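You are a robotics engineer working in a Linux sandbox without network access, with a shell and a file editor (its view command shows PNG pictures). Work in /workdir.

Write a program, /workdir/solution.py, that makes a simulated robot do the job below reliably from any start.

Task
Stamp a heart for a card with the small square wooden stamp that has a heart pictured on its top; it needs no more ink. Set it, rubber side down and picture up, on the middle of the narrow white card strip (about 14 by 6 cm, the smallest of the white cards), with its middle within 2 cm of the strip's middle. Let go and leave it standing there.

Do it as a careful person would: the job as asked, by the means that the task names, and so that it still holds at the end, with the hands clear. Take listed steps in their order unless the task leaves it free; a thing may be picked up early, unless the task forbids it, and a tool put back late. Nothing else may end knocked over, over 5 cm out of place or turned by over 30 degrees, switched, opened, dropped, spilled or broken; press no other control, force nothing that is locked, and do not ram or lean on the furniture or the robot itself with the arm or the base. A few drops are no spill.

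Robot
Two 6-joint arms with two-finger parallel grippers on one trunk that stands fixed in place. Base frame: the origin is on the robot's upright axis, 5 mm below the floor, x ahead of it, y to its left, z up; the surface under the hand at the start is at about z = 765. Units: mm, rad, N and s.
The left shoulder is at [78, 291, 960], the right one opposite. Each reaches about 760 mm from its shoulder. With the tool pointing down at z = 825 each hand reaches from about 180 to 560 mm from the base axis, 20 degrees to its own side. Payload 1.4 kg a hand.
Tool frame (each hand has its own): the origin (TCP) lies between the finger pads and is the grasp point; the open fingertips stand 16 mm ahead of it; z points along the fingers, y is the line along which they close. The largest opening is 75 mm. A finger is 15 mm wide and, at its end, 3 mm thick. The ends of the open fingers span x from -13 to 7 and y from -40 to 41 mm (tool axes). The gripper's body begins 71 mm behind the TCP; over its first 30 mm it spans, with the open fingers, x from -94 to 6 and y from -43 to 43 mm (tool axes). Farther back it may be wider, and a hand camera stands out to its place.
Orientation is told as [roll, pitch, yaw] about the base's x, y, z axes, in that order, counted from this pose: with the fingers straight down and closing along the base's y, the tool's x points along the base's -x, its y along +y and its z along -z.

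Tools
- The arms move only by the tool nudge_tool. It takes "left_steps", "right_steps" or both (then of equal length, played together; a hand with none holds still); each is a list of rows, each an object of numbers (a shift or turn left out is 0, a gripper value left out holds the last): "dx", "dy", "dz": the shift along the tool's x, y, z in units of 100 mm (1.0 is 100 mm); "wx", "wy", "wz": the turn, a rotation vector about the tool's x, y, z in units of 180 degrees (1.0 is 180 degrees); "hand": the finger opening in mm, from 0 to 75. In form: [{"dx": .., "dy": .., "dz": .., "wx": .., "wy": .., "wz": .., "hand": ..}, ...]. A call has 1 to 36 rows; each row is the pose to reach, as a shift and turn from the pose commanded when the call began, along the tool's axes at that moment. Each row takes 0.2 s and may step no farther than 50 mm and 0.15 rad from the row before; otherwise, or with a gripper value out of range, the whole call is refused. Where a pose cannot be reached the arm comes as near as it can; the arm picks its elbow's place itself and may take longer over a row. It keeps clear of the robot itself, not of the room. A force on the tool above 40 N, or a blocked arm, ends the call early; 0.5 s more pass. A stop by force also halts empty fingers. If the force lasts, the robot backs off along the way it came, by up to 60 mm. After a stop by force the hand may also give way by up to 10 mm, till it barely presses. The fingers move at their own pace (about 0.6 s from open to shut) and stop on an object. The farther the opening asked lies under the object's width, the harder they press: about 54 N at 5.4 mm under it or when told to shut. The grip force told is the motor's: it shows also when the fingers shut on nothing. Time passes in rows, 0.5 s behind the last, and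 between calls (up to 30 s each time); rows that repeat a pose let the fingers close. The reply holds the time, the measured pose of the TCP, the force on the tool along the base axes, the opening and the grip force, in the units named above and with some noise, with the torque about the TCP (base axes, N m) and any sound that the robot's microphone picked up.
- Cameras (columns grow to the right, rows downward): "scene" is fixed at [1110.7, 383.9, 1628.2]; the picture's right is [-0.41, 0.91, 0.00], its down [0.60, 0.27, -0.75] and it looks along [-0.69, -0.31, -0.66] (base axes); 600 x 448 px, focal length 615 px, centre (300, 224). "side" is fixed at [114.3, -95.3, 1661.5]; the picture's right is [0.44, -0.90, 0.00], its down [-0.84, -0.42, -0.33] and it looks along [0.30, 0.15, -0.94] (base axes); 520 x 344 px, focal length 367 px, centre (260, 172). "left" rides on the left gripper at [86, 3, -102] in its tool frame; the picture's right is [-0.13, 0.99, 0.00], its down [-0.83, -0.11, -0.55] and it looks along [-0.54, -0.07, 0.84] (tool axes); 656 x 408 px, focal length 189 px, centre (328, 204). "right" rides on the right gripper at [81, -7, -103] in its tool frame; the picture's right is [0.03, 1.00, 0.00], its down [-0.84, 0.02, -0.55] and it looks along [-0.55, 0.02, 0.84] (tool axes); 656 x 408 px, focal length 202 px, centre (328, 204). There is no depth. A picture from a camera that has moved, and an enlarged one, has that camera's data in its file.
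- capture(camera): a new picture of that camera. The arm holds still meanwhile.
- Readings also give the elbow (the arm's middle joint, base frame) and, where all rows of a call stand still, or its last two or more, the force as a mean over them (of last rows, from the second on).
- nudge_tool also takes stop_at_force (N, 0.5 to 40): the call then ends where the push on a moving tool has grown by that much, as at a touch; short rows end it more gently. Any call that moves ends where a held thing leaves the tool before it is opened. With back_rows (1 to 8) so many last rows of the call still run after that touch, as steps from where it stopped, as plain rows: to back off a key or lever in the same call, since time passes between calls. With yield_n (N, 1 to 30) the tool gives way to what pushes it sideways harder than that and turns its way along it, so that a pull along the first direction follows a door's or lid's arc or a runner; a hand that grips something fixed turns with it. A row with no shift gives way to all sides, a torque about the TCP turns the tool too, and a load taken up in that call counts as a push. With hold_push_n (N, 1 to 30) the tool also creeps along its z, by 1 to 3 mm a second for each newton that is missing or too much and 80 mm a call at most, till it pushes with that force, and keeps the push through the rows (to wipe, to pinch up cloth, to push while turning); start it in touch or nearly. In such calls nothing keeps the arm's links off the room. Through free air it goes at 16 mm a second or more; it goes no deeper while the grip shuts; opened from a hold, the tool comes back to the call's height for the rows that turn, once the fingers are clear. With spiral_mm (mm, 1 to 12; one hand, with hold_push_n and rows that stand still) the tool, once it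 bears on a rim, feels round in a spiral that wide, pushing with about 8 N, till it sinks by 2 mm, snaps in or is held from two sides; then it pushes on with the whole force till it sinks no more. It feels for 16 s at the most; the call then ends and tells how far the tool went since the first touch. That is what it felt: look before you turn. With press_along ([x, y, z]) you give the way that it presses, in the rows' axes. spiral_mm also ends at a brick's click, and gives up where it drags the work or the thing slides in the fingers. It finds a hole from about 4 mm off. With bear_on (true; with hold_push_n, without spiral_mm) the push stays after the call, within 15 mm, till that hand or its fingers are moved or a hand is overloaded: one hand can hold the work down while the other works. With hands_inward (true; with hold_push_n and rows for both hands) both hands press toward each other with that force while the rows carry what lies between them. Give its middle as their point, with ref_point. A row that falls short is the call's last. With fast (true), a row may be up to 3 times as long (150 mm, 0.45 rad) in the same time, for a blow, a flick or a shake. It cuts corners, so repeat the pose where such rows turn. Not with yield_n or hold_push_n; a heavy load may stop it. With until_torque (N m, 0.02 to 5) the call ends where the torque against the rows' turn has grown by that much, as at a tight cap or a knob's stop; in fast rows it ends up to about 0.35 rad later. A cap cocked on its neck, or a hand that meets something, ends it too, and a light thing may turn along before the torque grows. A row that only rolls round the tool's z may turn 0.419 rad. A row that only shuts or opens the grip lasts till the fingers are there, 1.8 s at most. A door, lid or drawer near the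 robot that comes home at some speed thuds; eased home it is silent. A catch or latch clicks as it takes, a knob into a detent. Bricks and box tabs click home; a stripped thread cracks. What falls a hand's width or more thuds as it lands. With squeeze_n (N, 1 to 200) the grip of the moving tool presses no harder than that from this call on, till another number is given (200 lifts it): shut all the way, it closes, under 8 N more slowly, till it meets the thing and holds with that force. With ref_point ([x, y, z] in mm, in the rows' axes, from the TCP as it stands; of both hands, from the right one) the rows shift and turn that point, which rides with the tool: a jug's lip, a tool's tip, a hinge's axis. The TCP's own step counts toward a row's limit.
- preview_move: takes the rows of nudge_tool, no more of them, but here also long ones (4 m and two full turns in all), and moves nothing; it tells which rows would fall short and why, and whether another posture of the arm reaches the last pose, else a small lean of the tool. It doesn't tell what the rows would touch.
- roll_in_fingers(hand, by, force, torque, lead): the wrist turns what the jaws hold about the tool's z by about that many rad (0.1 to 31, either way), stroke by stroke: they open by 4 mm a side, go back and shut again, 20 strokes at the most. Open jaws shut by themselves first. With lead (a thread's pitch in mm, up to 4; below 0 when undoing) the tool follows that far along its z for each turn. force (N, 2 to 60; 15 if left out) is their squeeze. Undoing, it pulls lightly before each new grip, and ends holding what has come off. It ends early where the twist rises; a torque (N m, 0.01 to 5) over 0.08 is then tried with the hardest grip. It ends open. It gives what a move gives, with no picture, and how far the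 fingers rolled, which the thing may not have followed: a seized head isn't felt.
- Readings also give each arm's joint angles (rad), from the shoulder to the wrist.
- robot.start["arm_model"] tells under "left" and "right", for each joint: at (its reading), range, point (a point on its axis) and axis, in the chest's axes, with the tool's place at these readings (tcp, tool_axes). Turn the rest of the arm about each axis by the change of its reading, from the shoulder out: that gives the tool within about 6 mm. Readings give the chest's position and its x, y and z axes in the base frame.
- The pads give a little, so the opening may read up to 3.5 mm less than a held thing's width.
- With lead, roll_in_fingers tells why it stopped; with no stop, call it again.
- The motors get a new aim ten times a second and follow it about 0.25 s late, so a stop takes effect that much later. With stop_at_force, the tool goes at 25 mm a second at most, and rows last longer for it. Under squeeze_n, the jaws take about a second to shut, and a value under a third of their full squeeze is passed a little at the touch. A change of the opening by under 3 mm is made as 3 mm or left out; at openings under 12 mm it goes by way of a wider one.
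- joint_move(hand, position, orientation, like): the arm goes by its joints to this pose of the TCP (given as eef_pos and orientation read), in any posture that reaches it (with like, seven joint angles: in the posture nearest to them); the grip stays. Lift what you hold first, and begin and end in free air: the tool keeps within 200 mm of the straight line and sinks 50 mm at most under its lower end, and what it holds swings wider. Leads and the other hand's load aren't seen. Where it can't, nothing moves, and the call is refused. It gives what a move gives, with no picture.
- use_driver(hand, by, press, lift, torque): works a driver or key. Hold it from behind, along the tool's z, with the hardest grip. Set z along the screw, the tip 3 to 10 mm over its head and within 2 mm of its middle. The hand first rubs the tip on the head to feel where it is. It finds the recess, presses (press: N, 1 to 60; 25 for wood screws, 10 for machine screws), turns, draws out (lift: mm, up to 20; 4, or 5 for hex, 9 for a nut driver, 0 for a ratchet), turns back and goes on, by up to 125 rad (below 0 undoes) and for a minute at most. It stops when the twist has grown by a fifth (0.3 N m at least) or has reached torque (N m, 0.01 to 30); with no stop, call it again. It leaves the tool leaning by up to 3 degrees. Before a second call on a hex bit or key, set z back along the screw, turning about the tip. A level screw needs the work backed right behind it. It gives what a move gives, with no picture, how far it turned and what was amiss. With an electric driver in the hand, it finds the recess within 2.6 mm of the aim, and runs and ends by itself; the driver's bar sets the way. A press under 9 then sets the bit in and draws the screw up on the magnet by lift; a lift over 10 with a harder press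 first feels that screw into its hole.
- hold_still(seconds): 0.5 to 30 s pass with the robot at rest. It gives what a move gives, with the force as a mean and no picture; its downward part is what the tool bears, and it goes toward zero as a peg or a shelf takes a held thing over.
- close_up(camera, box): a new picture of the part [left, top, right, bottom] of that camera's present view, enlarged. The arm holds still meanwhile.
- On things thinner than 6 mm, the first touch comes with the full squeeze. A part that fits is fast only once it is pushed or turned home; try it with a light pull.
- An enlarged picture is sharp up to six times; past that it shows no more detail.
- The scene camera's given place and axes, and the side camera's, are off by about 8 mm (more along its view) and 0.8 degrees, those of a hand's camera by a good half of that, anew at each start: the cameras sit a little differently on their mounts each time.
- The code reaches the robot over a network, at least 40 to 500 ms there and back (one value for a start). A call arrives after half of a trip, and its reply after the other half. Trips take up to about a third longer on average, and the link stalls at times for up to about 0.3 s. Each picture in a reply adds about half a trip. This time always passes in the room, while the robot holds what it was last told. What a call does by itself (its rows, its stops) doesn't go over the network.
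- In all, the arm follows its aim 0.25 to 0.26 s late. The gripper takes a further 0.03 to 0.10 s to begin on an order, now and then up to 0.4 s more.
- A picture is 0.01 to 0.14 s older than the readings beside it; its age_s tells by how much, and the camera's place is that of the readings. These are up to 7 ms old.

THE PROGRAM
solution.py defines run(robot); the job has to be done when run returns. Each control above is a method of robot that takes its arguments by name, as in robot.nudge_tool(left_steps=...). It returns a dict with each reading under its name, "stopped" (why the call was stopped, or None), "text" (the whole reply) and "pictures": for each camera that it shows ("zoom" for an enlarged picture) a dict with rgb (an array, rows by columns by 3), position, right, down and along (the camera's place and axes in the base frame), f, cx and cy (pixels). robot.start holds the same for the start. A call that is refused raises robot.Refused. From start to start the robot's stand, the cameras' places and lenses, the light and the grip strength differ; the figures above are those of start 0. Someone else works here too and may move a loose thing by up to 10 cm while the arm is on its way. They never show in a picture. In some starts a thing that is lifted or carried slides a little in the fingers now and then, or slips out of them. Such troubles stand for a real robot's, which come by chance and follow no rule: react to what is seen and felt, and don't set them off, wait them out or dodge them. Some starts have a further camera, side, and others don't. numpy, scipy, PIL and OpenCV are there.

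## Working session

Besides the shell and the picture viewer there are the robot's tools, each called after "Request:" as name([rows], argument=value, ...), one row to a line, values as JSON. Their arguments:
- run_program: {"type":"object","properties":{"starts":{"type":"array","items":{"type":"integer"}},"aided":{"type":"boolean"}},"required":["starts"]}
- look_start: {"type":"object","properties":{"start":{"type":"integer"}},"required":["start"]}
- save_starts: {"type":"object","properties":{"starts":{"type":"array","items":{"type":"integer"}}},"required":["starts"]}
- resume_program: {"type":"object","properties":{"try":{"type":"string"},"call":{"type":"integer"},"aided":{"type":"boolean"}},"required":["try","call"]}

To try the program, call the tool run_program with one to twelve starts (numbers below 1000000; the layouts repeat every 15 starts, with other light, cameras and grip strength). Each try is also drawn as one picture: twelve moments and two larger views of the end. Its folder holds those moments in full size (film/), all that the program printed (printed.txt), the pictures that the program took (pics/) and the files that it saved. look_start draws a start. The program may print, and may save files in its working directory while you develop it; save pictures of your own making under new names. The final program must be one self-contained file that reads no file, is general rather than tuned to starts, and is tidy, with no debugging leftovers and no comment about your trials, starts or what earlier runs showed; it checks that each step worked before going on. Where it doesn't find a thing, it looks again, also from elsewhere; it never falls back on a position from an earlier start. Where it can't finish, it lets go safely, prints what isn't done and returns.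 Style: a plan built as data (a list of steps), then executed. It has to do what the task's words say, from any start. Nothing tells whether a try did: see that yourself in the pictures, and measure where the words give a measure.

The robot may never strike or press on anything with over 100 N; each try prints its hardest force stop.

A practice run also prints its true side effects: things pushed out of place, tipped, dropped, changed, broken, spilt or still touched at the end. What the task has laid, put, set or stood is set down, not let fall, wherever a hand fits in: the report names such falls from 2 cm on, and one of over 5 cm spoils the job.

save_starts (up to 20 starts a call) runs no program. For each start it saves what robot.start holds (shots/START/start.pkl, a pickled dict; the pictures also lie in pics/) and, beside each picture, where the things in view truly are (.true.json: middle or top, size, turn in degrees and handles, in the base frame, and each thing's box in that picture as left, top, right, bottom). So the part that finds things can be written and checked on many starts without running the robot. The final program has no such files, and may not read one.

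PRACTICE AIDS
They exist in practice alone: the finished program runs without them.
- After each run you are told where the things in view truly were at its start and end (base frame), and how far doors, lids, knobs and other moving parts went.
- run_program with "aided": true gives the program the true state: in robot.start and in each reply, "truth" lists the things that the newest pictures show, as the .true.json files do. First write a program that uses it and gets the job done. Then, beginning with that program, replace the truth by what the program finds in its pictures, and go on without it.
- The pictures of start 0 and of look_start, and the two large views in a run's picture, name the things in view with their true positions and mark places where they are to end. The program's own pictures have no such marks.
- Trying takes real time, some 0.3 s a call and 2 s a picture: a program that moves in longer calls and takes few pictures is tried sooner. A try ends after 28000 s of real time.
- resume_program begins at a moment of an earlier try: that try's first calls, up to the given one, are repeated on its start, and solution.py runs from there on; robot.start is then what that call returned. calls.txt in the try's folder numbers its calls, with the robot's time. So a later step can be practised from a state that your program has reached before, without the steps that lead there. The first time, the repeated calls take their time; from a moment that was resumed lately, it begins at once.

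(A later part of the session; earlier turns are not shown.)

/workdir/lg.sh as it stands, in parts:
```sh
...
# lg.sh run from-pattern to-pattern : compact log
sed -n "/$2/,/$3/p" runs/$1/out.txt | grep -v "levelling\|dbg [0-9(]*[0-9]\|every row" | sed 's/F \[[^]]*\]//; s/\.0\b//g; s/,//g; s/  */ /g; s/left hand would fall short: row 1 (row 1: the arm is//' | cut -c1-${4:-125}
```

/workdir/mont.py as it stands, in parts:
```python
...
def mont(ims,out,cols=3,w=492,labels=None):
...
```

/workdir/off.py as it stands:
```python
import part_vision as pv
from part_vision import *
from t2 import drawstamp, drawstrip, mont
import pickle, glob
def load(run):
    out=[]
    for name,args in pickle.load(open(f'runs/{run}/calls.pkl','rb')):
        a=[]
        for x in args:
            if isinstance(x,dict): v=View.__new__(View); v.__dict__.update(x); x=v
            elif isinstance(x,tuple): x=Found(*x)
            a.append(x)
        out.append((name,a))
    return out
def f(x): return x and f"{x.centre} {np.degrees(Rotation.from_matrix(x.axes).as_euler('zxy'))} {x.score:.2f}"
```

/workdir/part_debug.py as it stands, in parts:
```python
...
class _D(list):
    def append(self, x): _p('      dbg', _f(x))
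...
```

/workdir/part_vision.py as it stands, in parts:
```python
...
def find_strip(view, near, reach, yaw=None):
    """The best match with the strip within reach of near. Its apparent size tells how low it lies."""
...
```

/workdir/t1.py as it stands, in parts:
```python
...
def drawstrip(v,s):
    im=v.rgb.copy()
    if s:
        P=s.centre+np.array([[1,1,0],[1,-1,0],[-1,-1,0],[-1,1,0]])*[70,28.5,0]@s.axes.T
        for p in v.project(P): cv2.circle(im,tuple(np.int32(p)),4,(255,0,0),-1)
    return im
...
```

```bash
cd /workdir && awk '/## misplaced/{f=1} f{print} f&&/## Could not find the stamp/{exit}' runs/009_start131/out.txt | grep -v "levelling\|dbg [0-9(]*[0-9]\|every row\|white_places" | sed 's/F \[[^]]*\]//; s/\.0\b//g; s/,//g; s/  */ /g; s/left hand would fall short: row 1 (row 1: the arm is//' | cut -c1-115 | head -110
```

```text
## misplaced (1 0 0 0)
STEP find the strip
 c48 63.6 l d100 [536.8 66.3 925.1] 75 | [611 18 779] 0 767 [591 23 768]
 30 find_strip [732.8 -32.4 715.5] [154. 0. 0.] 0.50
 c51 69.8 l d55.3 [509.8 18.5 936.7] 75 | [611 18 779] 0 767 [591 23 768]
 32 find_strip [ 534.6 -175.7 713.2] [172. 0. 0.] 0.83
 c53 77.6 l d198.2 [583.2 202.8 937.8] 75 | [611 18 779] 0 767 [591 23 768]
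 34 find_strip [657.8 79. 712. ] [174. 0. 0.] 0.36
 c55 85.3 l d318.6 [422.9 -72.6 931.8] 75 | [611 18 779] 0 767 [591 23 768]
 36 find_strip [ 507.1 -159.2 725.4] [174. 0. 0.] 0.70
 c57 91.2 l d124.7 [546 -84.5 930.7] 75 | [611 18 779] 0 767 [591 23 768]
 38 find_strip [ 623.5 -154.1 744.8] [172. 0. 0.] 0.47
 c59 98 l d311.2 [476.6 219.2 928.4] 75 | [611 18 779] 0 767 [591 23 768]
 42 find_strip [633.8 225.7 761.9] [94. 0. 0.] 0.41
 c62 104 l d93.1 [504.2 132.3 939.3] 75 | [611 18 779] 0 767 [591 23 768]
 44 find_strip [675.7 82.2 716.8] [172. 0. 0.] 0.38
 c64 110.3 l d155.1 [495.8 -22.4 937.5] 75 | [611 18 779] 0 767 [591 23 768]
 46 find_strip [ 534.2 -164.9 720. ] [172. 0. 0.] 0.83
 c66 117.3 l d288 [601.7 241.2 934.7] 75 | [611 18 779] 0 767 [591 23 768]
 48 find_strip [622.5 229.2 765.6] [94. 0. 0.] 0.39
 c68 123.6 l d205.8 [665.1 439.6 935.7] 75 | [611 18 779] 0 767 [591 23 768]
 50 find_strip [886.8 537.6 749.1] [172. 0. 0.] 0.65
 c70 129.6 l d65.5 [659 470.9 883.8] 75 | [611 18 779] 0 767 [591 23 768]
 52 find_strip [1044.7 515.9 726.5] [-99. 0. 0.] 0.84
 c72 134.3 l d419.5 [271.3 360.8 987.3] 75 | [611 18 779] 0 767 [591 23 768]
 c73 136.6 r d247.2 [465.7 -219.6 936.5] 75 | [611 18 779] 0 767 [591 23 768]
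 56 find_strip [ 541.3 -109.7 722. ] [176. 0. 0.] 0.87
 c76 142.9 r d136.1 [489.1 -86.4 938.3] 75 | [611 18 779] 0 767 [591 23 768]
 58 find_strip [ 539.1 -126.5 721.5] [174. 0. 0.] 0.85
 c78 148.8 r d149.4 [585.8 24.3 938.5] 75 | [611 18 779] 0 767 [591 23 768]
 60 find_strip [702.1 88.6 767.3] [84. 0. 0.] 0.36
 c80 156.5 r d328.9 [556.7 -296.4 926.4] 75 | [611 18 779] 0 767 [591 23 768]
 62 find_strip [ 644. -120.1 722.6] [178. 0. 0.] 0.51
 c82 163.5 r d345.2 [412.3 10.4 937.5] 75 | [611 18 779] 0 767 [591 23 768]
 64 find_strip [562. 95.1 717.2] [128. 0. 0.] 0.26
## Could not find the strip: the narrow white strip is nowhere to be seen
STEP find the strip
 c86 170.9 r d129.2 [534.2 -16.2 935.2] 75 | [611 18 779] 0 767 [591 23 768]
 72 find_strip [705.3 87.4 764.5] [86. 0. 0.] 0.40
 c89 177.4 r d61.3 [530.5 42.8 933] 75 | [611 18 779] 0 767 [591 23 768]
 74 find_strip [706.1 87.5 764.4] [84. 0. 0.] 0.42
 c91 184.8 r d171.5 [533.9 -125 921.9] 75 | [611 18 779] 0 767 [591 23 768]
 76 find_strip [ 532.7 -120.3 719.3] [174. 0. 0.] 0.81
 c93 191.8 r d262.1 [502.3 132.8 943.2] 75 | [611 18 779] 0 767 [591 23 768]
 78 find_strip [620.7 239.1 776.2] [94. 0. 0.] 0.54
 c95 200.5 r d547.3 [270.4 -359.2 988.5] 75 | [611 18 779] 0 767 [591 23 768]
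 c96 203.1 l d294.4 [523.6 248.6 908.2] 75 | [611 18 779] 0 767 [591 23 768]
 80 find_strip [628.8 224.9 761.9] [93. 0. 0.] 0.40
 c98 205.9 l d121.3 [413.2 221.9 928] 75 | [611 18 779] 0 767 [591 23 768]
 82 find_strip [638.9 223.7 764.5] [94. 0. 0.] 0.42
 c100 212 l d59.1 [467.5 215.5 939.3] 75 | [611 18 779] 0 767 [591 23 768]
 86 find_strip [633.7 229.8 761.8] [94. 0. 0.] 0.40
 c103 217.9 l d98.2 [515.4 131.7 935.9] 75 | [611 18 779] 0 767 [591 23 768]
 88 find_strip [731.3 -58.1 717.4] [148. 0. 0.] 0.42
 c105 224.1 l d156 [489.1 -22.9 938.4] 75 | [611 18 779] 0 767 [591 23 768]
 90 find_strip [ 536.4 -166.5 719.4] [172. 0. 0.] 0.83
 c107 231.2 l d295.8 [596.9 249.3 933.6] 75 | [611 18 779] 0 767 [591 23 768]
 92 find_strip [623.1 228.5 765.6] [94. 0. 0.] 0.39
 c109 237.5 l d199.7 [662.3 438.3 936.1] 75 | [611 18 779] 0 767 [591 23 768]
 94 find_strip [853.6 484.2 759.4] [172. 0. 0.] 0.63
 c111 243.5 l d46.8 [667.9 439.6 893.1] 75 | [611 18 779] 0 767 [591 23 768]
 96 find_strip [861.6 483.6 769.2] [173. 0. 0.] 0.68
STEP sight the fingertips
STEP find the stamp
 c113 248.4 l d401.3 [552.1 63.1 941.9] 75 | [611 18 779] 0 767 [591 23 768]
 98 heart_places ([ 651.4 -120. 797.2] [571.9 27. 797.2] [595.9 39. 797.2] [691.9 189. 797.2])
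 99 find_heart None
 100 find_heart [619.3 15.7 776. ] [-33.9 0. 0. ] 0.89
 c117 251.5 l d47 [535.3 54.9 882.8] 75 | [611 18 779] 0 767 [591 23 768]
 101 find_heart None
 102 find_heart [620.4 14.9 775. ] [-34.6 0. 0. ] 0.91
 c120 253.5 l d15.3 [540 54.2 897.7] 75 | [611 18 779] 0 767 [591 23 768]
 103 find_heart [619.7 15.8 775.6] [-34.4 0. 0. ] 0.92
 104 fit_block [620.9 15.1 774.3] [-35.4 -0. 2. ] 0.91
STEP reach for the stamp
 preview left hand would fall short: row 1 (row 1: the arm can't take that pose from this posture; short by 3
 preview left hand would fall short: row 1 (row 1: the arm can't take that pose from this posture; short by 3
 preview left hand would fall short: row 1 (row 1: the arm can't take that pose from this posture; short by 3
 preview  stretched; short by 365 mm and 0.489 rad; no 
 preview  stretched; short by 353 mm and 0.471 rad; no 
 preview  stretched; short by 342 mm and 0.471 rad; no 
 preview  stretched; short by 330 mm and 0.471 rad; no 
 preview  stretched; short by 318 mm and 0.454 rad; no 
 preview  stretched; short by 306 mm and 0.454 rad; no 
 preview left hand would fall short: row 1 2 (row 1: the arm can't take that pose from this posture; short b
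 preview left hand would fall short: row 1 2 (row 1: the arm can't take that pose from this posture; short b
 c134 259.2 l d71.4 [599.2 29.3 871.1] 60.1 | [611 18 779] 0 767 [591 23 768]
 c135 260.8 l d44.1 [601.4 27.7 829.5] 60.1 | [611 18 779] 0 767 [591 23 768]
 105 fit_block [619.2 16.9 781.8] [-34.9 0.1 0.8] 0.91
 c137 263.2 l d30.9 [614.2 21.6 804.2] 60.1 | [611 18 779] 0 767 [591 23 768]
 106 fit_block [619.7 17.3 783.3] [-34.9 -1.2 -1.4] 0.89
 c139 265.1 l d13 [614.1 21.2 790.6] 60.1 | [611 18 779] 0 767 [591 23 768]
 107 fit_block [620.1 17.4 782.9] [-32.2 -0.8 -1.7] 0.91
STEP grip and lift it
 c141 267.5 l d0 [616.2 20.1 792.6] 32.1 | [612 18 779] 0 768 [591 22 768]
 c142 269 l d25.8 [611.2 22.8 798] 32.1 | [606 21 784] 2 772 [589 23 768]
 c143 270.3 l d20.4 [611.4 21.6 817.2] 32.1 | [607 21 803] 2 791 [589 23 768]
STEP carry it over the strip
 preview  stretched; short by 279 mm and 0.262 rad; no 
 preview  stretched; short by 234 mm and 0.367 rad; no 
 preview  stretched; short by 224 mm and 0.349 rad; no 
## Could not carry it over the strip: the strip is out of reach with this grip
 c147 272.4 l d12.1 [614.1 21.5 818.2] 32.1 | [610 19 805] 1 793 [589 23 768]
 c148 273.7 l d12.6 [616.4 20.6 816.6] 32.1 | [612 18 804] 1 792 [589 23 768]
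 c149 274.9 l d11.8 [616 20.6 803.6] 32.1 | [612 18 791] 0 779 [589 23 768]
 108 fit_block [617. 24.3 796. ] [-22.3 -1.6 -2.8] 0.76
 dbg (floor [619.1 13.7 791.1])
 c151 277.1 l d5 [616.3 20.6 799.3] 32.1 | [612 19 786] 0 775 [589 23 768]
 c152 278.3 l d5 [616 21 793.6] 32.1 | [612 19 781] 0 769 [589 23 768]
 c153 279.2 l d2.2 [616.2 20.5 791.6] 32.1 | [612 18 779] 0 767 [589 23 768]
```

```bash
cd /workdir && for s in 131 126 121; do echo == $s; awk '/grip and lift/{f=1} f{print} /## misplaced/{exit}' runs/009_start$s/out.txt | grep -v "levelling\|dbg [0-9]\|every row\|STEP" | sed 's/\.0\b//g; s/,//g; s/  */ /g' | cut -c1-125 | tail -n +4; done; cat > /tmp/a.py <<'E'
import sys; sys.path.insert(0,'/workdir')
from off import *
ims=[];lab=[]
for r,ks in [('009_start125',(38,39,40)),('009_start126',(37,40)),('009_start131',(30,32,50,96,99,100,101))]:
    L=load(r)
    for k in ks:
        n,a=L[k]; ims.append(drawstrip(a[0],find_strip(*a)) if n=='find_strip' else a[0].rgb); lab.append(f'{r}:{k}')
mont(ims,'m.png',4,450,lab)
E
python3 /tmp/a.py
```

```text
== 131
 c34 47 l d302.7 [611.3 20.1 828] F [-15.2 7 -0.5] 32.1 | [606 18 820] 2 808 [610 29 767]
 c35 48.6 l d23.5 [613.4 19.1 808.6] F [5.3 -3 0.9] 32.1 | [607 17 800] 2 787 [610 29 767]
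 c36 49.9 l d13.8 [613.6 19.2 794.4] F [0.1 -1.2 1.8] 32.1 | [608 17 786] 2 773 [610 29 767]
 c37 51.2 l d6.7 [614.5 19.2 787.2] F [-8.7 3.2 3.3] 32.1 | [609 17 779] 2 767 [611 28 767]
 20 fit_block [619.7 16.3 780. ] [-27.3 -0.3 -1.6] 0.94
 dbg (floor [610.4 29. 781.1])
 c39 53.6 l d4 [615.5 18.9 787.2] F [-7 2.5 2.4] 32.1 | [610 17 779] 2 766 [610 27 767]
 21 fit_block [620.6 16.1 780. ] [-27. -0.3 -1.9] 0.94
 c41 55.8 l d4 [618.1 17.5 787.4] F [0 0 3.1] 32.1 | [612 16 779] 3 766 [603 20 767]
 22 fit_block [623.4 14.5 780.2] [-27. -0.6 -2.3] 0.95
 c43 58.1 l d0 [618.5 18.1 783.9] F [-8.6 5.3 3.3] 75 | [615 16 779] 0 767 [594 18 768]
 c44 59.9 l d91.1 [610.5 21.8 847.2] F [-7.9 4.2 -2.1] 75 | [611 18 779] 0 767 [591 23 768]
 c45 61 l d27.8 [613.2 20.1 890.3] F [-1.3 1.4 0.3] 75 | [611 18 779] 0 767 [591 23 768]
## misplaced (1 0 0 0)
== 126
 c32 38 l d269.5 [526.2 123.4 829.1] F [-7.7 2.1 1.8] 32.2 | [522 127 821] 2 809 [550 146 773]
 c33 39.5 l d20.6 [527.9 123.3 811.4] F [-0.2 -0.7 2.5] 32.2 | [523 126 804] 1 792 [550 146 773]
 c34 40.5 l d11.8 [528 122.9 799.5] F [0.3 -0.3 1.3] 32.2 | [524 126 792] 1 780 [550 146 773]
 20 fit_block [530.4 120.4 790.8] [-54.3 0.8 -2. ] 0.92
 dbg (floor [524.6 130. 787.6])
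 c36 42.6 l d5 [527.5 123.2 794.5] F [-0.8 -0.2 1.7] 32.2 | [523 126 787] 1 775 [550 146 773]
 c37 43.6 l d4.4 [528.8 122.5 791.3] F [0.2 -0.1 2.9] 32.2 | [524 126 784] 2 772 [551 148 773]
 c38 44.5 l d2.8 [530.5 122 791.3] F [-1.1 0.4 2.6] 32.2 | [526 125 784] 2 771 [554 155 773]
 21 fit_block [533.3 119. 782.5] [-54.5 0.4 -2.9] 0.92
 c40 46.4 l d2.7 [531.3 121.1 791] F [0 -0.5 3.4] 32.2 | [527 124 784] 3 771 [556 165 773]
 22 fit_block [534.1 118. 782.3] [-54.7 0. -3. ] 0.92
 c42 48.3 l d2.5 [533.3 119.6 790.2] F [3.6 -2.2 4.3] 32.2 | [529 122 783] 3 770 [570 191 773]
 23 fit_block [536.3 116.3 781.5] [-55.1 -0.5 -3.4] 0.92
 c44 50.2 l d2.1 [533.3 119.5 789.9] F [1 -0.6 3.9] 32.2 | [529 122 783] 3 770 [572 197 773]
 24 fit_block [536.3 116.2 781.2] [-55. -0.4 -3.4] 0.92
 c46 52.2 l d0 [531.8 121.2 787] F [-1.2 -0.5 3.6] 75.1 | [528 120 783] 0 771 [572 196 773]
 c47 53.9 l d88 [522.4 123.8 851.6] F [4.8 -0.8 -2.9] 75.1 | [523 121 783] 0 771 [568 197 773]
 c48 54.9 l d23.4 [523.3 124.4 875.3] F [-0.8 0.2 -2.8] 75.1 | [523 121 783] 0 771 [568 197 773]
## misplaced (0.88 0 -1 -0.5)
== 121
 c32 40.1 l d152.8 [431.3 114.1 828.5] F [-1 1 2.2] 32.2 | [425 118 821] 1 809 [558 194 774]
 c33 41.7 l d20.3 [436.7 111.7 811.7] F [0.8 -0.2 1.8] 32.2 | [431 116 804] 1 792 [558 194 774]
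 c34 42.8 l d11.9 [435.9 111.7 798.9] F [1.1 -0.1 1.9] 32.2 | [430 116 791] 1 779 [558 194 774]
 20 fit_block [437.8 109. 789.5] [-50.3 -0.2 -1.3] 0.97
 dbg (floor [432. 117.7 788.2])
 c36 45 l d5 [435.8 111.8 792.4] F [-0.5 0.1 3.4] 32.2 | [430 116 785] 1 773 [558 194 774]
 c37 46.2 l d3.1 [437 112.1 791.1] F [0.4 0.4 1.5] 32.2 | [431 116 784] 2 772 [558 194 774]
 21 fit_block [439.1 109. 781.6] [-50.6 -0.5 -1.3] 0.95
 c39 48.2 l d2.4 [438.5 111.2 790.8] F [-0.7 -0.2 2] 32.2 | [433 115 784] 2 772 [559 194 774]
 22 fit_block [440.7 108. 781.3] [-50.6 -0.7 -1.7] 0.94
 c41 50.3 l d2.2 [438.9 111.3 790.7] F [0.5 -0.6 5.2] 32.2 | [433 115 784] 2 771 [560 197 774]
 23 fit_block [441. 108.2 781.3] [-50.5 -0.7 -1.8] 0.95
 c43 52.4 l d2.2 [439 111.2 790.5] F [-3.5 0.9 5.9] 32.2 | [433 115 784] 2 771 [561 201 774]
 24 fit_block [441.1 108.1 781.1] [-50.5 -0.7 -1.8] 0.95
 c45 55.5 l d0 [438.8 110 791.4] F [0.9 -0.1 0.4] 75 | [433 114 784] 0 772 [561 202 774]
 c46 57.3 l d83.6 [431.8 113.6 856] F [-1.8 0 -2.7] 75 | [433 114 784] 0 772 [561 202 774]
 c47 58.2 l d19 [431.3 113.4 874.9] F [-0.5 -0.3 -3.3] 75 | [433 114 784] 0 772 [561 202 774]
## misplaced (0.5 0 -2 0)
```

View /workdir/m.png

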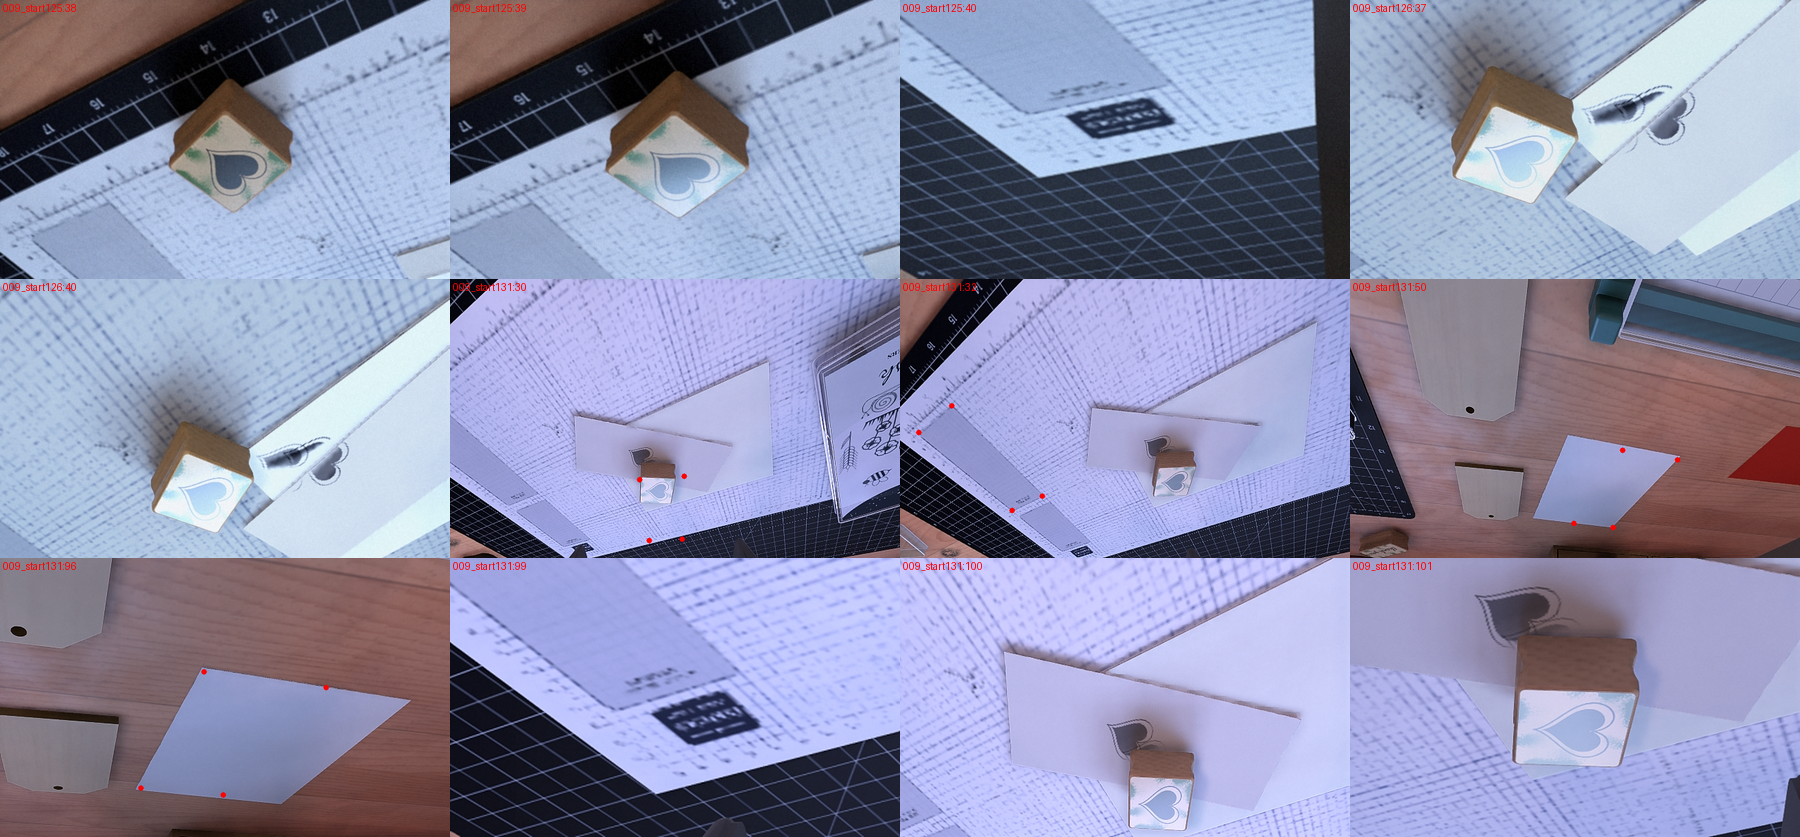

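```bash
cd /workdir && cat part_vision.py
```

```text
"""Set the wooden heart stamp on the middle of the narrow white card strip.

The arm's readings are a few degrees off, so every picture is levelled by the straight lines in
it, and the last stretch of each approach is steered by the hand's own camera. Units: mm, rad, N.
"""
from collections import namedtuple
from copy import copy
from functools import partial
from itertools import product

import cv2
import numpy as np
from scipy import ndimage
from scipy.optimize import least_squares, minimize
from scipy.spatial.transform import Rotation

# The things.
STAMP = np.array([35.0, 33.0, 23.0])    # overall size of the stamp
RUBBER = 3.5                            # the part of its height that lies under the wooden block
ROUNDING = 2.0                          # radius of the block's upright edges
STRIP = np.array([140.0, 57.0])
STRIP_THICKNESS = 1.5
FOLDED_CARD = np.array([140.0, 108.0])  # the larger card, which has to be told from the strip
DESK = 765.0                            # rough height of the desk, to aim the first pictures

# The robot.
UP = np.array([0.0, 0.0, 1.0])
POINTING_DOWN = np.diag([-1.0, 1.0, -1.0])
OPEN = 75.0
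FINGERTIP = np.array([1.0, 1.0, 16.0])  # tip of a shut finger, in the tool's frame

Found = namedtuple("Found", "centre axes score")


# ---------------------------------------------------------------- geometry

def turn(vector):
    return Rotation.from_rotvec(vector).as_matrix()


def heading(vector):
    return float(np.arctan2(vector[1], vector[0]))


def ahead(yaw):
    return np.array([np.cos(yaw), np.sin(yaw), 0.0])


def unit(vectors):
    return vectors / np.maximum(np.linalg.norm(vectors, axis=-1, keepdims=True), 1e-9)


def apart(a, b):
    """Distance of two points as seen from above."""
    return float(np.hypot(a[0] - b[0], a[1] - b[1]))


def wrap(angle, period=2 * np.pi):
    return (angle + period / 2) % period - period / 2


def corners(centre, axes, size):
    return centre + np.array(list(product((-0.5, 0.5), repeat=3))) * size @ axes.T


def circle(centre, radius):
    return np.array([centre + radius * ahead(yaw) for yaw in np.arange(12) * np.pi / 6])


def sample(image, pixels):
    return cv2.remap(image, np.float32(pixels), None, cv2.INTER_LINEAR, borderMode=cv2.BORDER_REPLICATE)


def blur(image, across, down=0):
    return cv2.GaussianBlur(image, (0, 0), sigmaX=across, sigmaY=down)


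class View:
    """A picture with the place, axes (right, down, along) and lens of its camera."""

    def __init__(self, picture):
        self.rgb = np.ascontiguousarray(picture["rgb"], np.uint8)
        self.origin = np.array(picture["position"], float)
        self.axes = np.array([picture[name] for name in ("right", "down", "along")], float).T
        self.f = picture["f"]
        self.middle = np.array([picture["cx"], picture["cy"]], float)
        self.size = np.array(self.rgb.shape[1::-1])
        self.hidden = np.zeros(self.rgb.shape[:2], np.uint8)

    def shift(self, rotation, source, target):
        """Turn the camera about the point source, then carry that point to target."""
        self.origin = target + rotation @ (self.origin - source)
        self.axes = rotation @ self.axes
        return self

    def project(self, points):
        local = (np.asarray(points) - self.origin) @ self.axes
        return self.middle + self.f * local[..., :2] / np.maximum(local[..., 2:], 1e-3)

    def shows(self, pixels):
        return ((pixels >= 0) & (pixels <= self.size - 1)).all(-1)

    def hide(self, points):
        """Mark the part of the picture that a body with these corners covers."""
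        cv2.fillConvexPoly(self.hidden, cv2.convexHull(np.int32(np.clip(self.project(points), -9999, 9999))), 1)

    def rays(self, pixels):
        flat = (np.asarray(pixels) - self.middle) / self.f
        return unit(np.concatenate([flat, np.ones_like(flat[..., :1])], -1) @ self.axes.T)

    def tones(self):
        """Log brightness and two log colour differences: an edge is as strong in shade as in light."""
        red, green, blue = cv2.split(np.log(np.float32(self.rgb) + 20))
        return cv2.merge([(red + green + blue) / 3, red - blue, green - (red + blue) / 2])

    def from_above(self, image, centre, reach, step, yaw=0.0):
        """The level plane through centre as a map: its values, where it is seen, and its points."""
        ticks = np.arange(-round(reach / step), round(reach / step) + 1) * step
        points = centre + ticks[None, :, None] * ahead(yaw) + ticks[:, None, None] * ahead(yaw + np.pi / 2)
        pixels = self.project(points)
        return sample(image, np.clip(pixels, -1, 9999)), self.shows(pixels), points


# ---------------------------------------------------------------- levelling

def levelling(view):
    """The small rotation that makes the lines on the desk level and square, or None if they are too few."""
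    grey = cv2.createCLAHE(3, (4, 4)).apply(cv2.cvtColor(view.rgb, cv2.COLOR_RGB2GRAY))
    lines = cv2.createLineSegmentDetector().detect(grey)[0]
    if lines is None:
        return None
    lines = lines.reshape(-1, 2, 2)
    length = np.linalg.norm(lines[:, 0] - lines[:, 1], axis=1)
    rays = view.rays(lines)
    keep = (length > 14) & (rays[..., 2].max(1) < -0.15)
    if keep.sum() < 40:
        return None
    length, rays = length[keep], rays[keep]
    normals, middles = unit(np.cross(rays[:, 0], rays[:, 1])), unit(rays.mean(1))

    def misses(angles):
        directions = Rotation.from_euler("zxy", angles).as_matrix()[..., :2]
        return np.abs(normals @ directions / np.sqrt(1.001 - (middles @ directions) ** 2)).min(-1)

    leans = np.arange(-9, 9.1, 1.5)
    trials = np.radians(list(product(np.arange(-45, 45, 2), leans, leans)))
    votes = [np.exp(-(misses(batch) / 0.03) ** 2) @ np.minimum(length, 120) for batch in np.array_split(trials, 45)]
    first = trials[np.concatenate(votes).argmax()]
    spread = np.hypot(0.3 / length, 0.003)
    fit = least_squares(lambda angles: misses(angles) / spread, first, loss="cauchy", x_scale=0.01)
    doubt = np.sqrt(np.diag(np.linalg.inv(fit.jac.T @ fit.jac + np.eye(3)))).max()
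    if (fit.fun < 2).sum() < 40 or doubt > np.radians(0.4):
        return None
    return Rotation.from_euler("xy", fit.x[1:]).as_matrix().T


# ---------------------------------------------------------------- the strip

def white_places(view, centre, reach):
    """Places that together cover the white paper on the desk, the middle of the largest sheet first."""
    step = 4.0
    tones, seen, points = view.from_above(blur(view.tones(), 1), centre, reach, step)
    if not seen.any():
        return []
    whiteness = tones[..., 0] - tones[..., 1] / 2
    white = seen & (whiteness > np.percentile(whiteness[seen], 97) - 0.2)
    white = ndimage.binary_closing(white, iterations=2)
    places = []
    while len(places) < 4:
        amount = blur(np.float32(white), 70 / step) * (ndimage.distance_transform_edt(white) * step > 18)
        if not amount.any():
            break
        places.append(points[np.unravel_index(amount.argmax(), amount.shape)])
        white &= np.linalg.norm(points - places[-1], axis=-1) > 130
    return places


class CardMap:
    """Evidence for the borders of a blank white card with a given heading, on a 1 mm grid."""

    def __init__(self, view, tones, centre, reach, yaw):
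        tones, seen, self.points = view.from_above(tones, centre, reach, 1.0, yaw)
        self.yaw = yaw
        light = blur(tones[..., 0], 2)
        white = seen & (light > np.percentile(light[seen], 90) - 0.6)
        self.borders, marks = [], []
        for axis in (0, 1):
            smooth = blur(tones, *((4, 0.5) if axis == 0 else (0.5, 4)))
            slope = np.sqrt((np.gradient(smooth, axis=axis) ** 2).sum(-1))
            grain = max(np.percentile(blur(slope, 3)[white], 5), 0.001)
            marks.append(np.clip(slope / grain / 3 - 1, 0, 1))
            beside = ndimage.uniform_filter1d(slope, 7, axis) + np.float32(~white)
            for inward in (1, -1):
                contrast = slope / np.maximum(np.roll(beside, -6 * inward, axis), grain)
                border = np.clip(np.log(np.maximum(contrast / 2, 1)), 0, 1)
                self.borders.append(ndimage.gaussian_filter1d(ndimage.maximum_filter1d(border, 3, axis), 0.8, axis))
        hidden = seen & (view.from_above(view.hidden, centre, reach, 1.0, yaw)[0] > 0)
        self.marks = cv2.integral(np.float32(np.where(white, np.maximum(*marks), 1) * ~hidden))
        self.sums = self.running_sums(self.borders)

    @staticmethod
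    def running_sums(borders):
        return [np.cumsum(border, axis=1 - k // 2) for k, border in enumerate(borders)]

    def without(self, card, size):
        """This map with little left of the evidence that belongs to the borders of another card."""
        rest = copy(self)
        if abs(wrap(self.yaw - heading(card.axes[:, 0]), np.pi / 2)) < 0.2:
            beyond = np.abs((self.points - card.centre) @ card.axes[:, :2]) - size / 2
            weight = np.where(np.abs(np.maximum(beyond[..., 0], beyond[..., 1])) < 4, np.float32(0.2), np.float32(1))
            rest.sums = self.running_sums([border * weight for border in self.borders])
        return rest

    def best(self, size, blank):
        """The rectangle of this size with the most border; marks inside count against it by blank."""
        sums = self.sums
        count = len(self.points)
        options = []
        for quarter in (0, 1):
            wide, high = np.roll(np.round(size).astype(int), quarter)
            top, bottom = slice(0, count - high), slice(high, count)
            left, right = slice(0, count - wide), slice(wide, count)
            score = ((sums[0][top, right] - sums[0][top, left] + sums[1][bottom, right] - sums[1][bottom, left]) / wide
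                     + (sums[2][bottom, left] - sums[2][top, left] + sums[3][bottom, right] - sums[3][top, right]) / high) / 4
            rows = self.marks[high - 5:count - 5] - self.marks[6:count - high + 6]
            inside = rows[:, wide - 5:count - 5] - rows[:, 6:count - wide + 6]
            score = score - blank * inside / ((wide - 11) * (high - 11))
            row, column = np.unravel_index(score.argmax(), score.shape)
            centre = (self.points[row, column] + self.points[row + high, column + wide]) / 2
            options.append(Found(centre, turn(UP * (self.yaw + quarter * np.pi / 2)), float(score[row, column])))
        return max(options, key=lambda option: option.score)


def find_strip(view, near, reach, yaw=None):
    """The best match with the strip within reach of near. Its apparent size tells how low it lies."""
    if not view.shows(view.project(near)):
        return None
    tones = blur(view.tones(), 0.8)
    yaws = np.radians(np.arange(0, 90, 2.0)) if yaw is None else yaw + np.radians(np.arange(-6, 6.1, 1.0))
    map_at = partial(CardMap, view, tones, near, reach)
    scales = np.arange(0.82, 1.18, 0.008)

    def best(among, size, blank):
        return max((grid.best(size, blank) for grid in among), key=lambda found: found.score)

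    promise = [np.max([(grid.best(FOLDED_CARD * scale, 0.5).score, grid.best(STRIP * scale, 1.0).score)
                       for scale in scales[2::4]], axis=0) for grid in map(map_at, yaws)]
    card_maps, strip_maps = ([map_at(angle) for angle in yaws[order[-3:]]] for order in np.argsort(promise, axis=0).T)
    cards = [best(card_maps, FOLDED_CARD * scale, 0.5) for scale in scales]
    card_shows = max(card.score for card in cards) > 0.55
    options = []
    for card, scale in zip(cards, scales):
        among = [grid.without(card, FOLDED_CARD * scale) for grid in strip_maps] if card_shows else strip_maps
        scale = scale * (1 + STRIP_THICKNESS / (view.origin - near)[2])
        strip = best(among, STRIP * scale, 1.0)
        strip = strip._replace(centre=view.origin + (strip.centre - view.origin) / scale)
        options.append((strip, card_shows * card.score))
    strip, support = max(options, key=lambda option: option[0].score + option[1])
    DBG.append((support, strip.score))
    return strip._replace(score=strip.score + max(support - 0.55, 0) / 2)


# ---------------------------------------------------------------- the stamp

def heart_picture(step, yaw=0.0):
    """The middle of the stamp's top as a map, and the round part of it that is compared."""
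    fine, half = 8, int(15 / step)
    t = np.linspace(0, 2 * np.pi, 120)
    curve = np.c_[16 * np.sin(t) ** 3, 13 * np.cos(t) - 5 * np.cos(2 * t) - 2 * np.cos(3 * t) - np.cos(4 * t) + 2.6]
    curve = curve @ turn(UP * yaw)[:2, :2].T
    canvas = np.ones(((2 * half + 1) * fine,) * 2, np.float32)
    heart, ring = (np.int32((curve * scale / step + half + 0.5) * fine) for scale in (0.595, 0.765))
    cv2.fillPoly(canvas, [heart], 0)
    cv2.polylines(canvas, [ring], True, 0, max(1, round(0.35 * fine / step)))
    ticks = np.arange(-half, half + 1)
    disc = np.hypot(*np.meshgrid(ticks, ticks)) <= half + 0.5
    return blur(cv2.resize(canvas, disc.shape, interpolation=cv2.INTER_AREA), 0.8), disc


def heart_likeness(image, step, turns):
    """For each point of a map, the best match with the heart picture and the heading that gives it."""
    yaws = np.arange(turns) * 2 * np.pi / turns
    half = int(15 / step)
    image = cv2.copyMakeBorder(image - image.mean(), *[half] * 4, cv2.BORDER_REPLICATE)
    scores = []
    for yaw in yaws:
        picture, disc = heart_picture(step, yaw)
        kernel = np.float32((picture - picture[disc].mean()) * disc / picture[disc].std() / disc.sum())
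        scores.append(cv2.matchTemplate(image, kernel, cv2.TM_CCORR))
    mean, square = (cv2.matchTemplate(power, np.float32(disc / disc.sum()), cv2.TM_CCORR) for power in (image, image ** 2))
    return np.max(scores, 0) / np.sqrt(np.maximum(square - mean ** 2, 0) + 36), yaws[np.argmax(scores, 0)]


def heart_places(view, centre, reach):
    """Places in a wide picture that look like the heart picture, the likeliest first."""
    step = 1.5
    image, seen, points = view.from_above(np.float32(view.rgb[..., 1]), centre, reach, step)
    score = heart_likeness(image, step, 12)[0] * seen
    peaks = (score == ndimage.maximum_filter(score, 25)) & (score > 0.45)
    return list(points[peaks][np.argsort(-score[peaks])][:4])


def find_heart(view, near):
    """The upright stamp, by the heart on its top, in a close picture of the place near; or None."""
    green = np.float32(view.rgb[..., 1])
    options = []
    for scale in np.arange(0.76, 1.3, 0.06):
        image, seen, points = view.from_above(blur(green, 1), view.origin + scale * (near - view.origin), 70, 1.0)
        score, yaws = heart_likeness(image, 1.0, 24)
        at = np.unravel_index(np.argmax(score * seen), score.shape)
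        options.append((score[at] * seen[at], points[at], yaws[at]))
    _, top, yaw = max(options, key=lambda option: option[0])
    picture, disc = heart_picture(0.5)
    ray = unit(top - view.origin)

    def posed(x):
        return top + [x[0], x[1], 0] + 5 * x[2] * ray, yaw + 0.1 * x[3]

    def unlikeness(x):
        centre, angle = posed(x)
        image = blur(view.from_above(green, centre, 15, 0.5, angle)[0], 0.7)[disc]
        return -np.cov(image, picture[disc])[0, 1] / (np.hypot(image.std(), 2) * picture[disc].std())

    fit = minimize(unlikeness, np.zeros(4), method="Nelder-Mead",
                   options={"initial_simplex": np.r_[np.zeros((1, 4)), np.eye(4)], "xatol": 0.02})
    top, yaw = posed(fit.x)
    DBG.append(-fit.fun)
    return Found(top - UP * STAMP[2] / 2, turn(UP * yaw), -fit.fun) if -fit.fun > 0.85 else None


def block_outline(eye):
    """Points and directions along the edges of the wooden block that show from eye, in its own frame."""
    half = STAMP / 2
    top, foot = half[2] - 0.3, RUBBER - half[2]
    edges = []
    for axis, sign in product((0, 1), (1, -1)):
        out, along = np.eye(3)[axis] * sign, np.eye(3)[1 - axis]
        span = along * (half[1 - axis] - 3)
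        facing = unit(eye - out * half[axis]) @ out > 0.12
        if facing or unit(eye - UP * top)[2] > 0.2:
            edges.append((out * (half[axis] - 0.3) + UP * top, span))
        if facing:
            edges.append((out * half[axis] + UP * foot, span))
    posts = np.array(list(product((1, -1), (1, -1), (0,)))) * (half - ROUNDING)
    if apart(eye, (0, 0)) > 60:
        sideways = unit(np.cross(UP, posts - eye))
        bearing = sideways @ eye
        for post, sign in ((bearing.argmax(), 1), (bearing.argmin(), -1)):
            middle = posts[post] + sign * ROUNDING * sideways[post] + UP * (top + foot) / 2
            edges.append((middle, UP * ((top - foot) / 2 - 1.5)))
    samples = [(middle + share * span, unit(span)) for middle, span in edges
               for share in np.linspace(-1, 1, 2 + int(np.linalg.norm(np.cross(span, unit(eye - middle)))))]
    return np.moveaxis(samples, 1, 0)


def fit_block(view, guess, reach, turns):
    """The stamp by its block's edges, within reach of guess and turned by about one of turns; or None."""
    tones = view.tones()
    rough = blur(tones, 1.5)
    across, down = np.gradient(rough, axis=1), np.gradient(rough, axis=0)
    ray = unit(guess.centre - view.origin)
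    per_mm = view.f / ((guess.centre - view.origin) @ view.axes[:, 2])
    if per_mm <= 0:
        return None
    maps = []
    for angle in np.arange(12) * np.pi / 12:
        over = np.linalg.norm(across * np.cos(angle) + down * np.sin(angle), axis=-1)
        along = np.linalg.norm(down * np.cos(angle) - across * np.sin(angle), axis=-1)
        edge = np.clip((over - 2 * along) / 0.05, 0, 1)
        maps.append(blur(ndimage.maximum_filter(edge, int(1.2 * per_mm) | 1), 0.4 * per_mm))
    maps = np.array(maps)
    clutter = np.clip(np.sqrt((across ** 2 + down ** 2).sum(-1)) / 0.04 - 0.5, 0, 1)

    def traced(centre, axes):
        points, directions = block_outline((view.origin - centre) @ axes)
        pixels = view.project(centre + points @ axes.T)
        tangent = unit(view.project(centre + (points + directions) @ axes.T) - pixels)
        return points, pixels, tangent[:, ::-1] * [-1, 1]

    def scores(centres, axes):
        def cells(points):
            pixels = view.project(centres[:, None] + points @ axes.T)
            return tuple(np.moveaxis(np.clip(np.round(pixels), 0, view.size - 1).astype(int), -1, 0)[::-1])
        points, _, normals = traced(centres.mean(0), axes)
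        kinds = np.round(np.arctan2(normals[:, 1], normals[:, 0]) * 12 / np.pi).astype(int) % 12
        eye = (view.origin - centres.mean(0)) @ axes
        axis = int(abs(eye[1]) > abs(eye[0]))
        face = np.array([np.eye(3)[axis] * np.sign(eye[axis]) * STAMP[axis] / 2 + np.eye(3)[1 - axis] * a + UP * b
                         for a in np.linspace(-13, 13, 9) for b in np.linspace(-5, 8.5, 6)])
        face_shows = abs(unit(eye)[axis]) > 0.5
        return maps[(kinds,) + cells(points)].mean(1) - face_shows * clutter[cells(face)].mean(1)

    def refined(centre, axes):
        first = axes
        for window in (2.0, 1.5, 1.0, 0.8):
            points, pixels, normals = traced(centre, axes)
            offsets = np.linspace(-window, window, 21) * per_mm
            probes = pixels[:, None] + offsets[:, None] * normals[:, None]
            slope = np.linalg.norm(sample(across, probes) * normals[:, None, :1]
                                   + sample(down, probes) * normals[:, None, 1:], axis=-1)
            slope *= np.exp(sample(rough[..., 0], probes) - 4.5)
            peak = slope.argmax(1)
            goals = pixels + offsets[peak, None] * normals
            weight = np.clip(slope.max(1) / 0.02, 0, 1) * (peak % 20 != 0)

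            def misses(x):
                turned = turn(x[3:] / 20) @ axes
                off = ((view.project(centre + x[:3] + points @ turned.T) - goals) * normals).sum(1)
                return np.r_[weight * off / (0.3 * per_mm), Rotation.from_matrix(turned @ first.T).as_rotvec() / 0.03]

            x = least_squares(misses, np.zeros(6), loss="soft_l1").x
            centre, axes = centre + x[:3], turn(x[3:] / 20) @ axes
        return Found(centre, axes, float(scores(centre[None], axes)[0]))

    def merit(found):
        return found.score - 0.2 * Rotation.from_matrix(found.axes.T @ guess.axes).magnitude()

    side = unit(np.cross(ray, UP))
    ticks = np.arange(-reach, reach + 0.1, 1.5)
    shifts = np.array(list(product(ticks, ticks, np.arange(-18, 19, 6)))) @ [side, np.cross(side, ray), ray]
    starts = []
    for vector in turns:
        axes = turn(vector) @ guess.axes
        score = scores(guess.centre + shifts, axes)
        starts.append(Found(guess.centre + shifts[score.argmax()], axes, score.max()))
    best = max((refined(start.centre, start.axes) for start in sorted(starts, key=merit)[-3:]), key=merit)
    DBG.append(best.score)
    return best if best.score > 0.7 and view.shows(traced(best.centre, best.axes)[1]).mean() > 0.9 else None


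# ---------------------------------------------------------------- the fingertips

def find_fingertips(view, tips, roots):
    """Pixels of the dark fingers' tips over white paper, given about where tips and roots are; or None."""
    grey = blur(cv2.cvtColor(view.rgb, cv2.COLOR_RGB2GRAY), 1)
    dark = cv2.threshold(grey, 0, 1, cv2.THRESH_BINARY_INV + cv2.THRESH_OTSU)[1]
    labels = ndimage.label(ndimage.binary_opening(dark, iterations=3))[0]
    spots = np.argwhere(labels)[:, ::-1]
    if not len(spots):
        return None
    outward = unit(view.project(tips).mean(0) - view.project(roots).mean(0))
    found = []
    for root in view.project(roots):
        column, row = spots[np.linalg.norm(spots - root, axis=1).argmin()]
        finger = np.argwhere(labels == labels[row, column])[:, ::-1]
        found.append(finger[finger @ outward > (finger @ outward).max() - 3].mean(0))
    return np.array(found) if np.linalg.norm(found[0] - found[1]) > 50 else None


DBG = []
```

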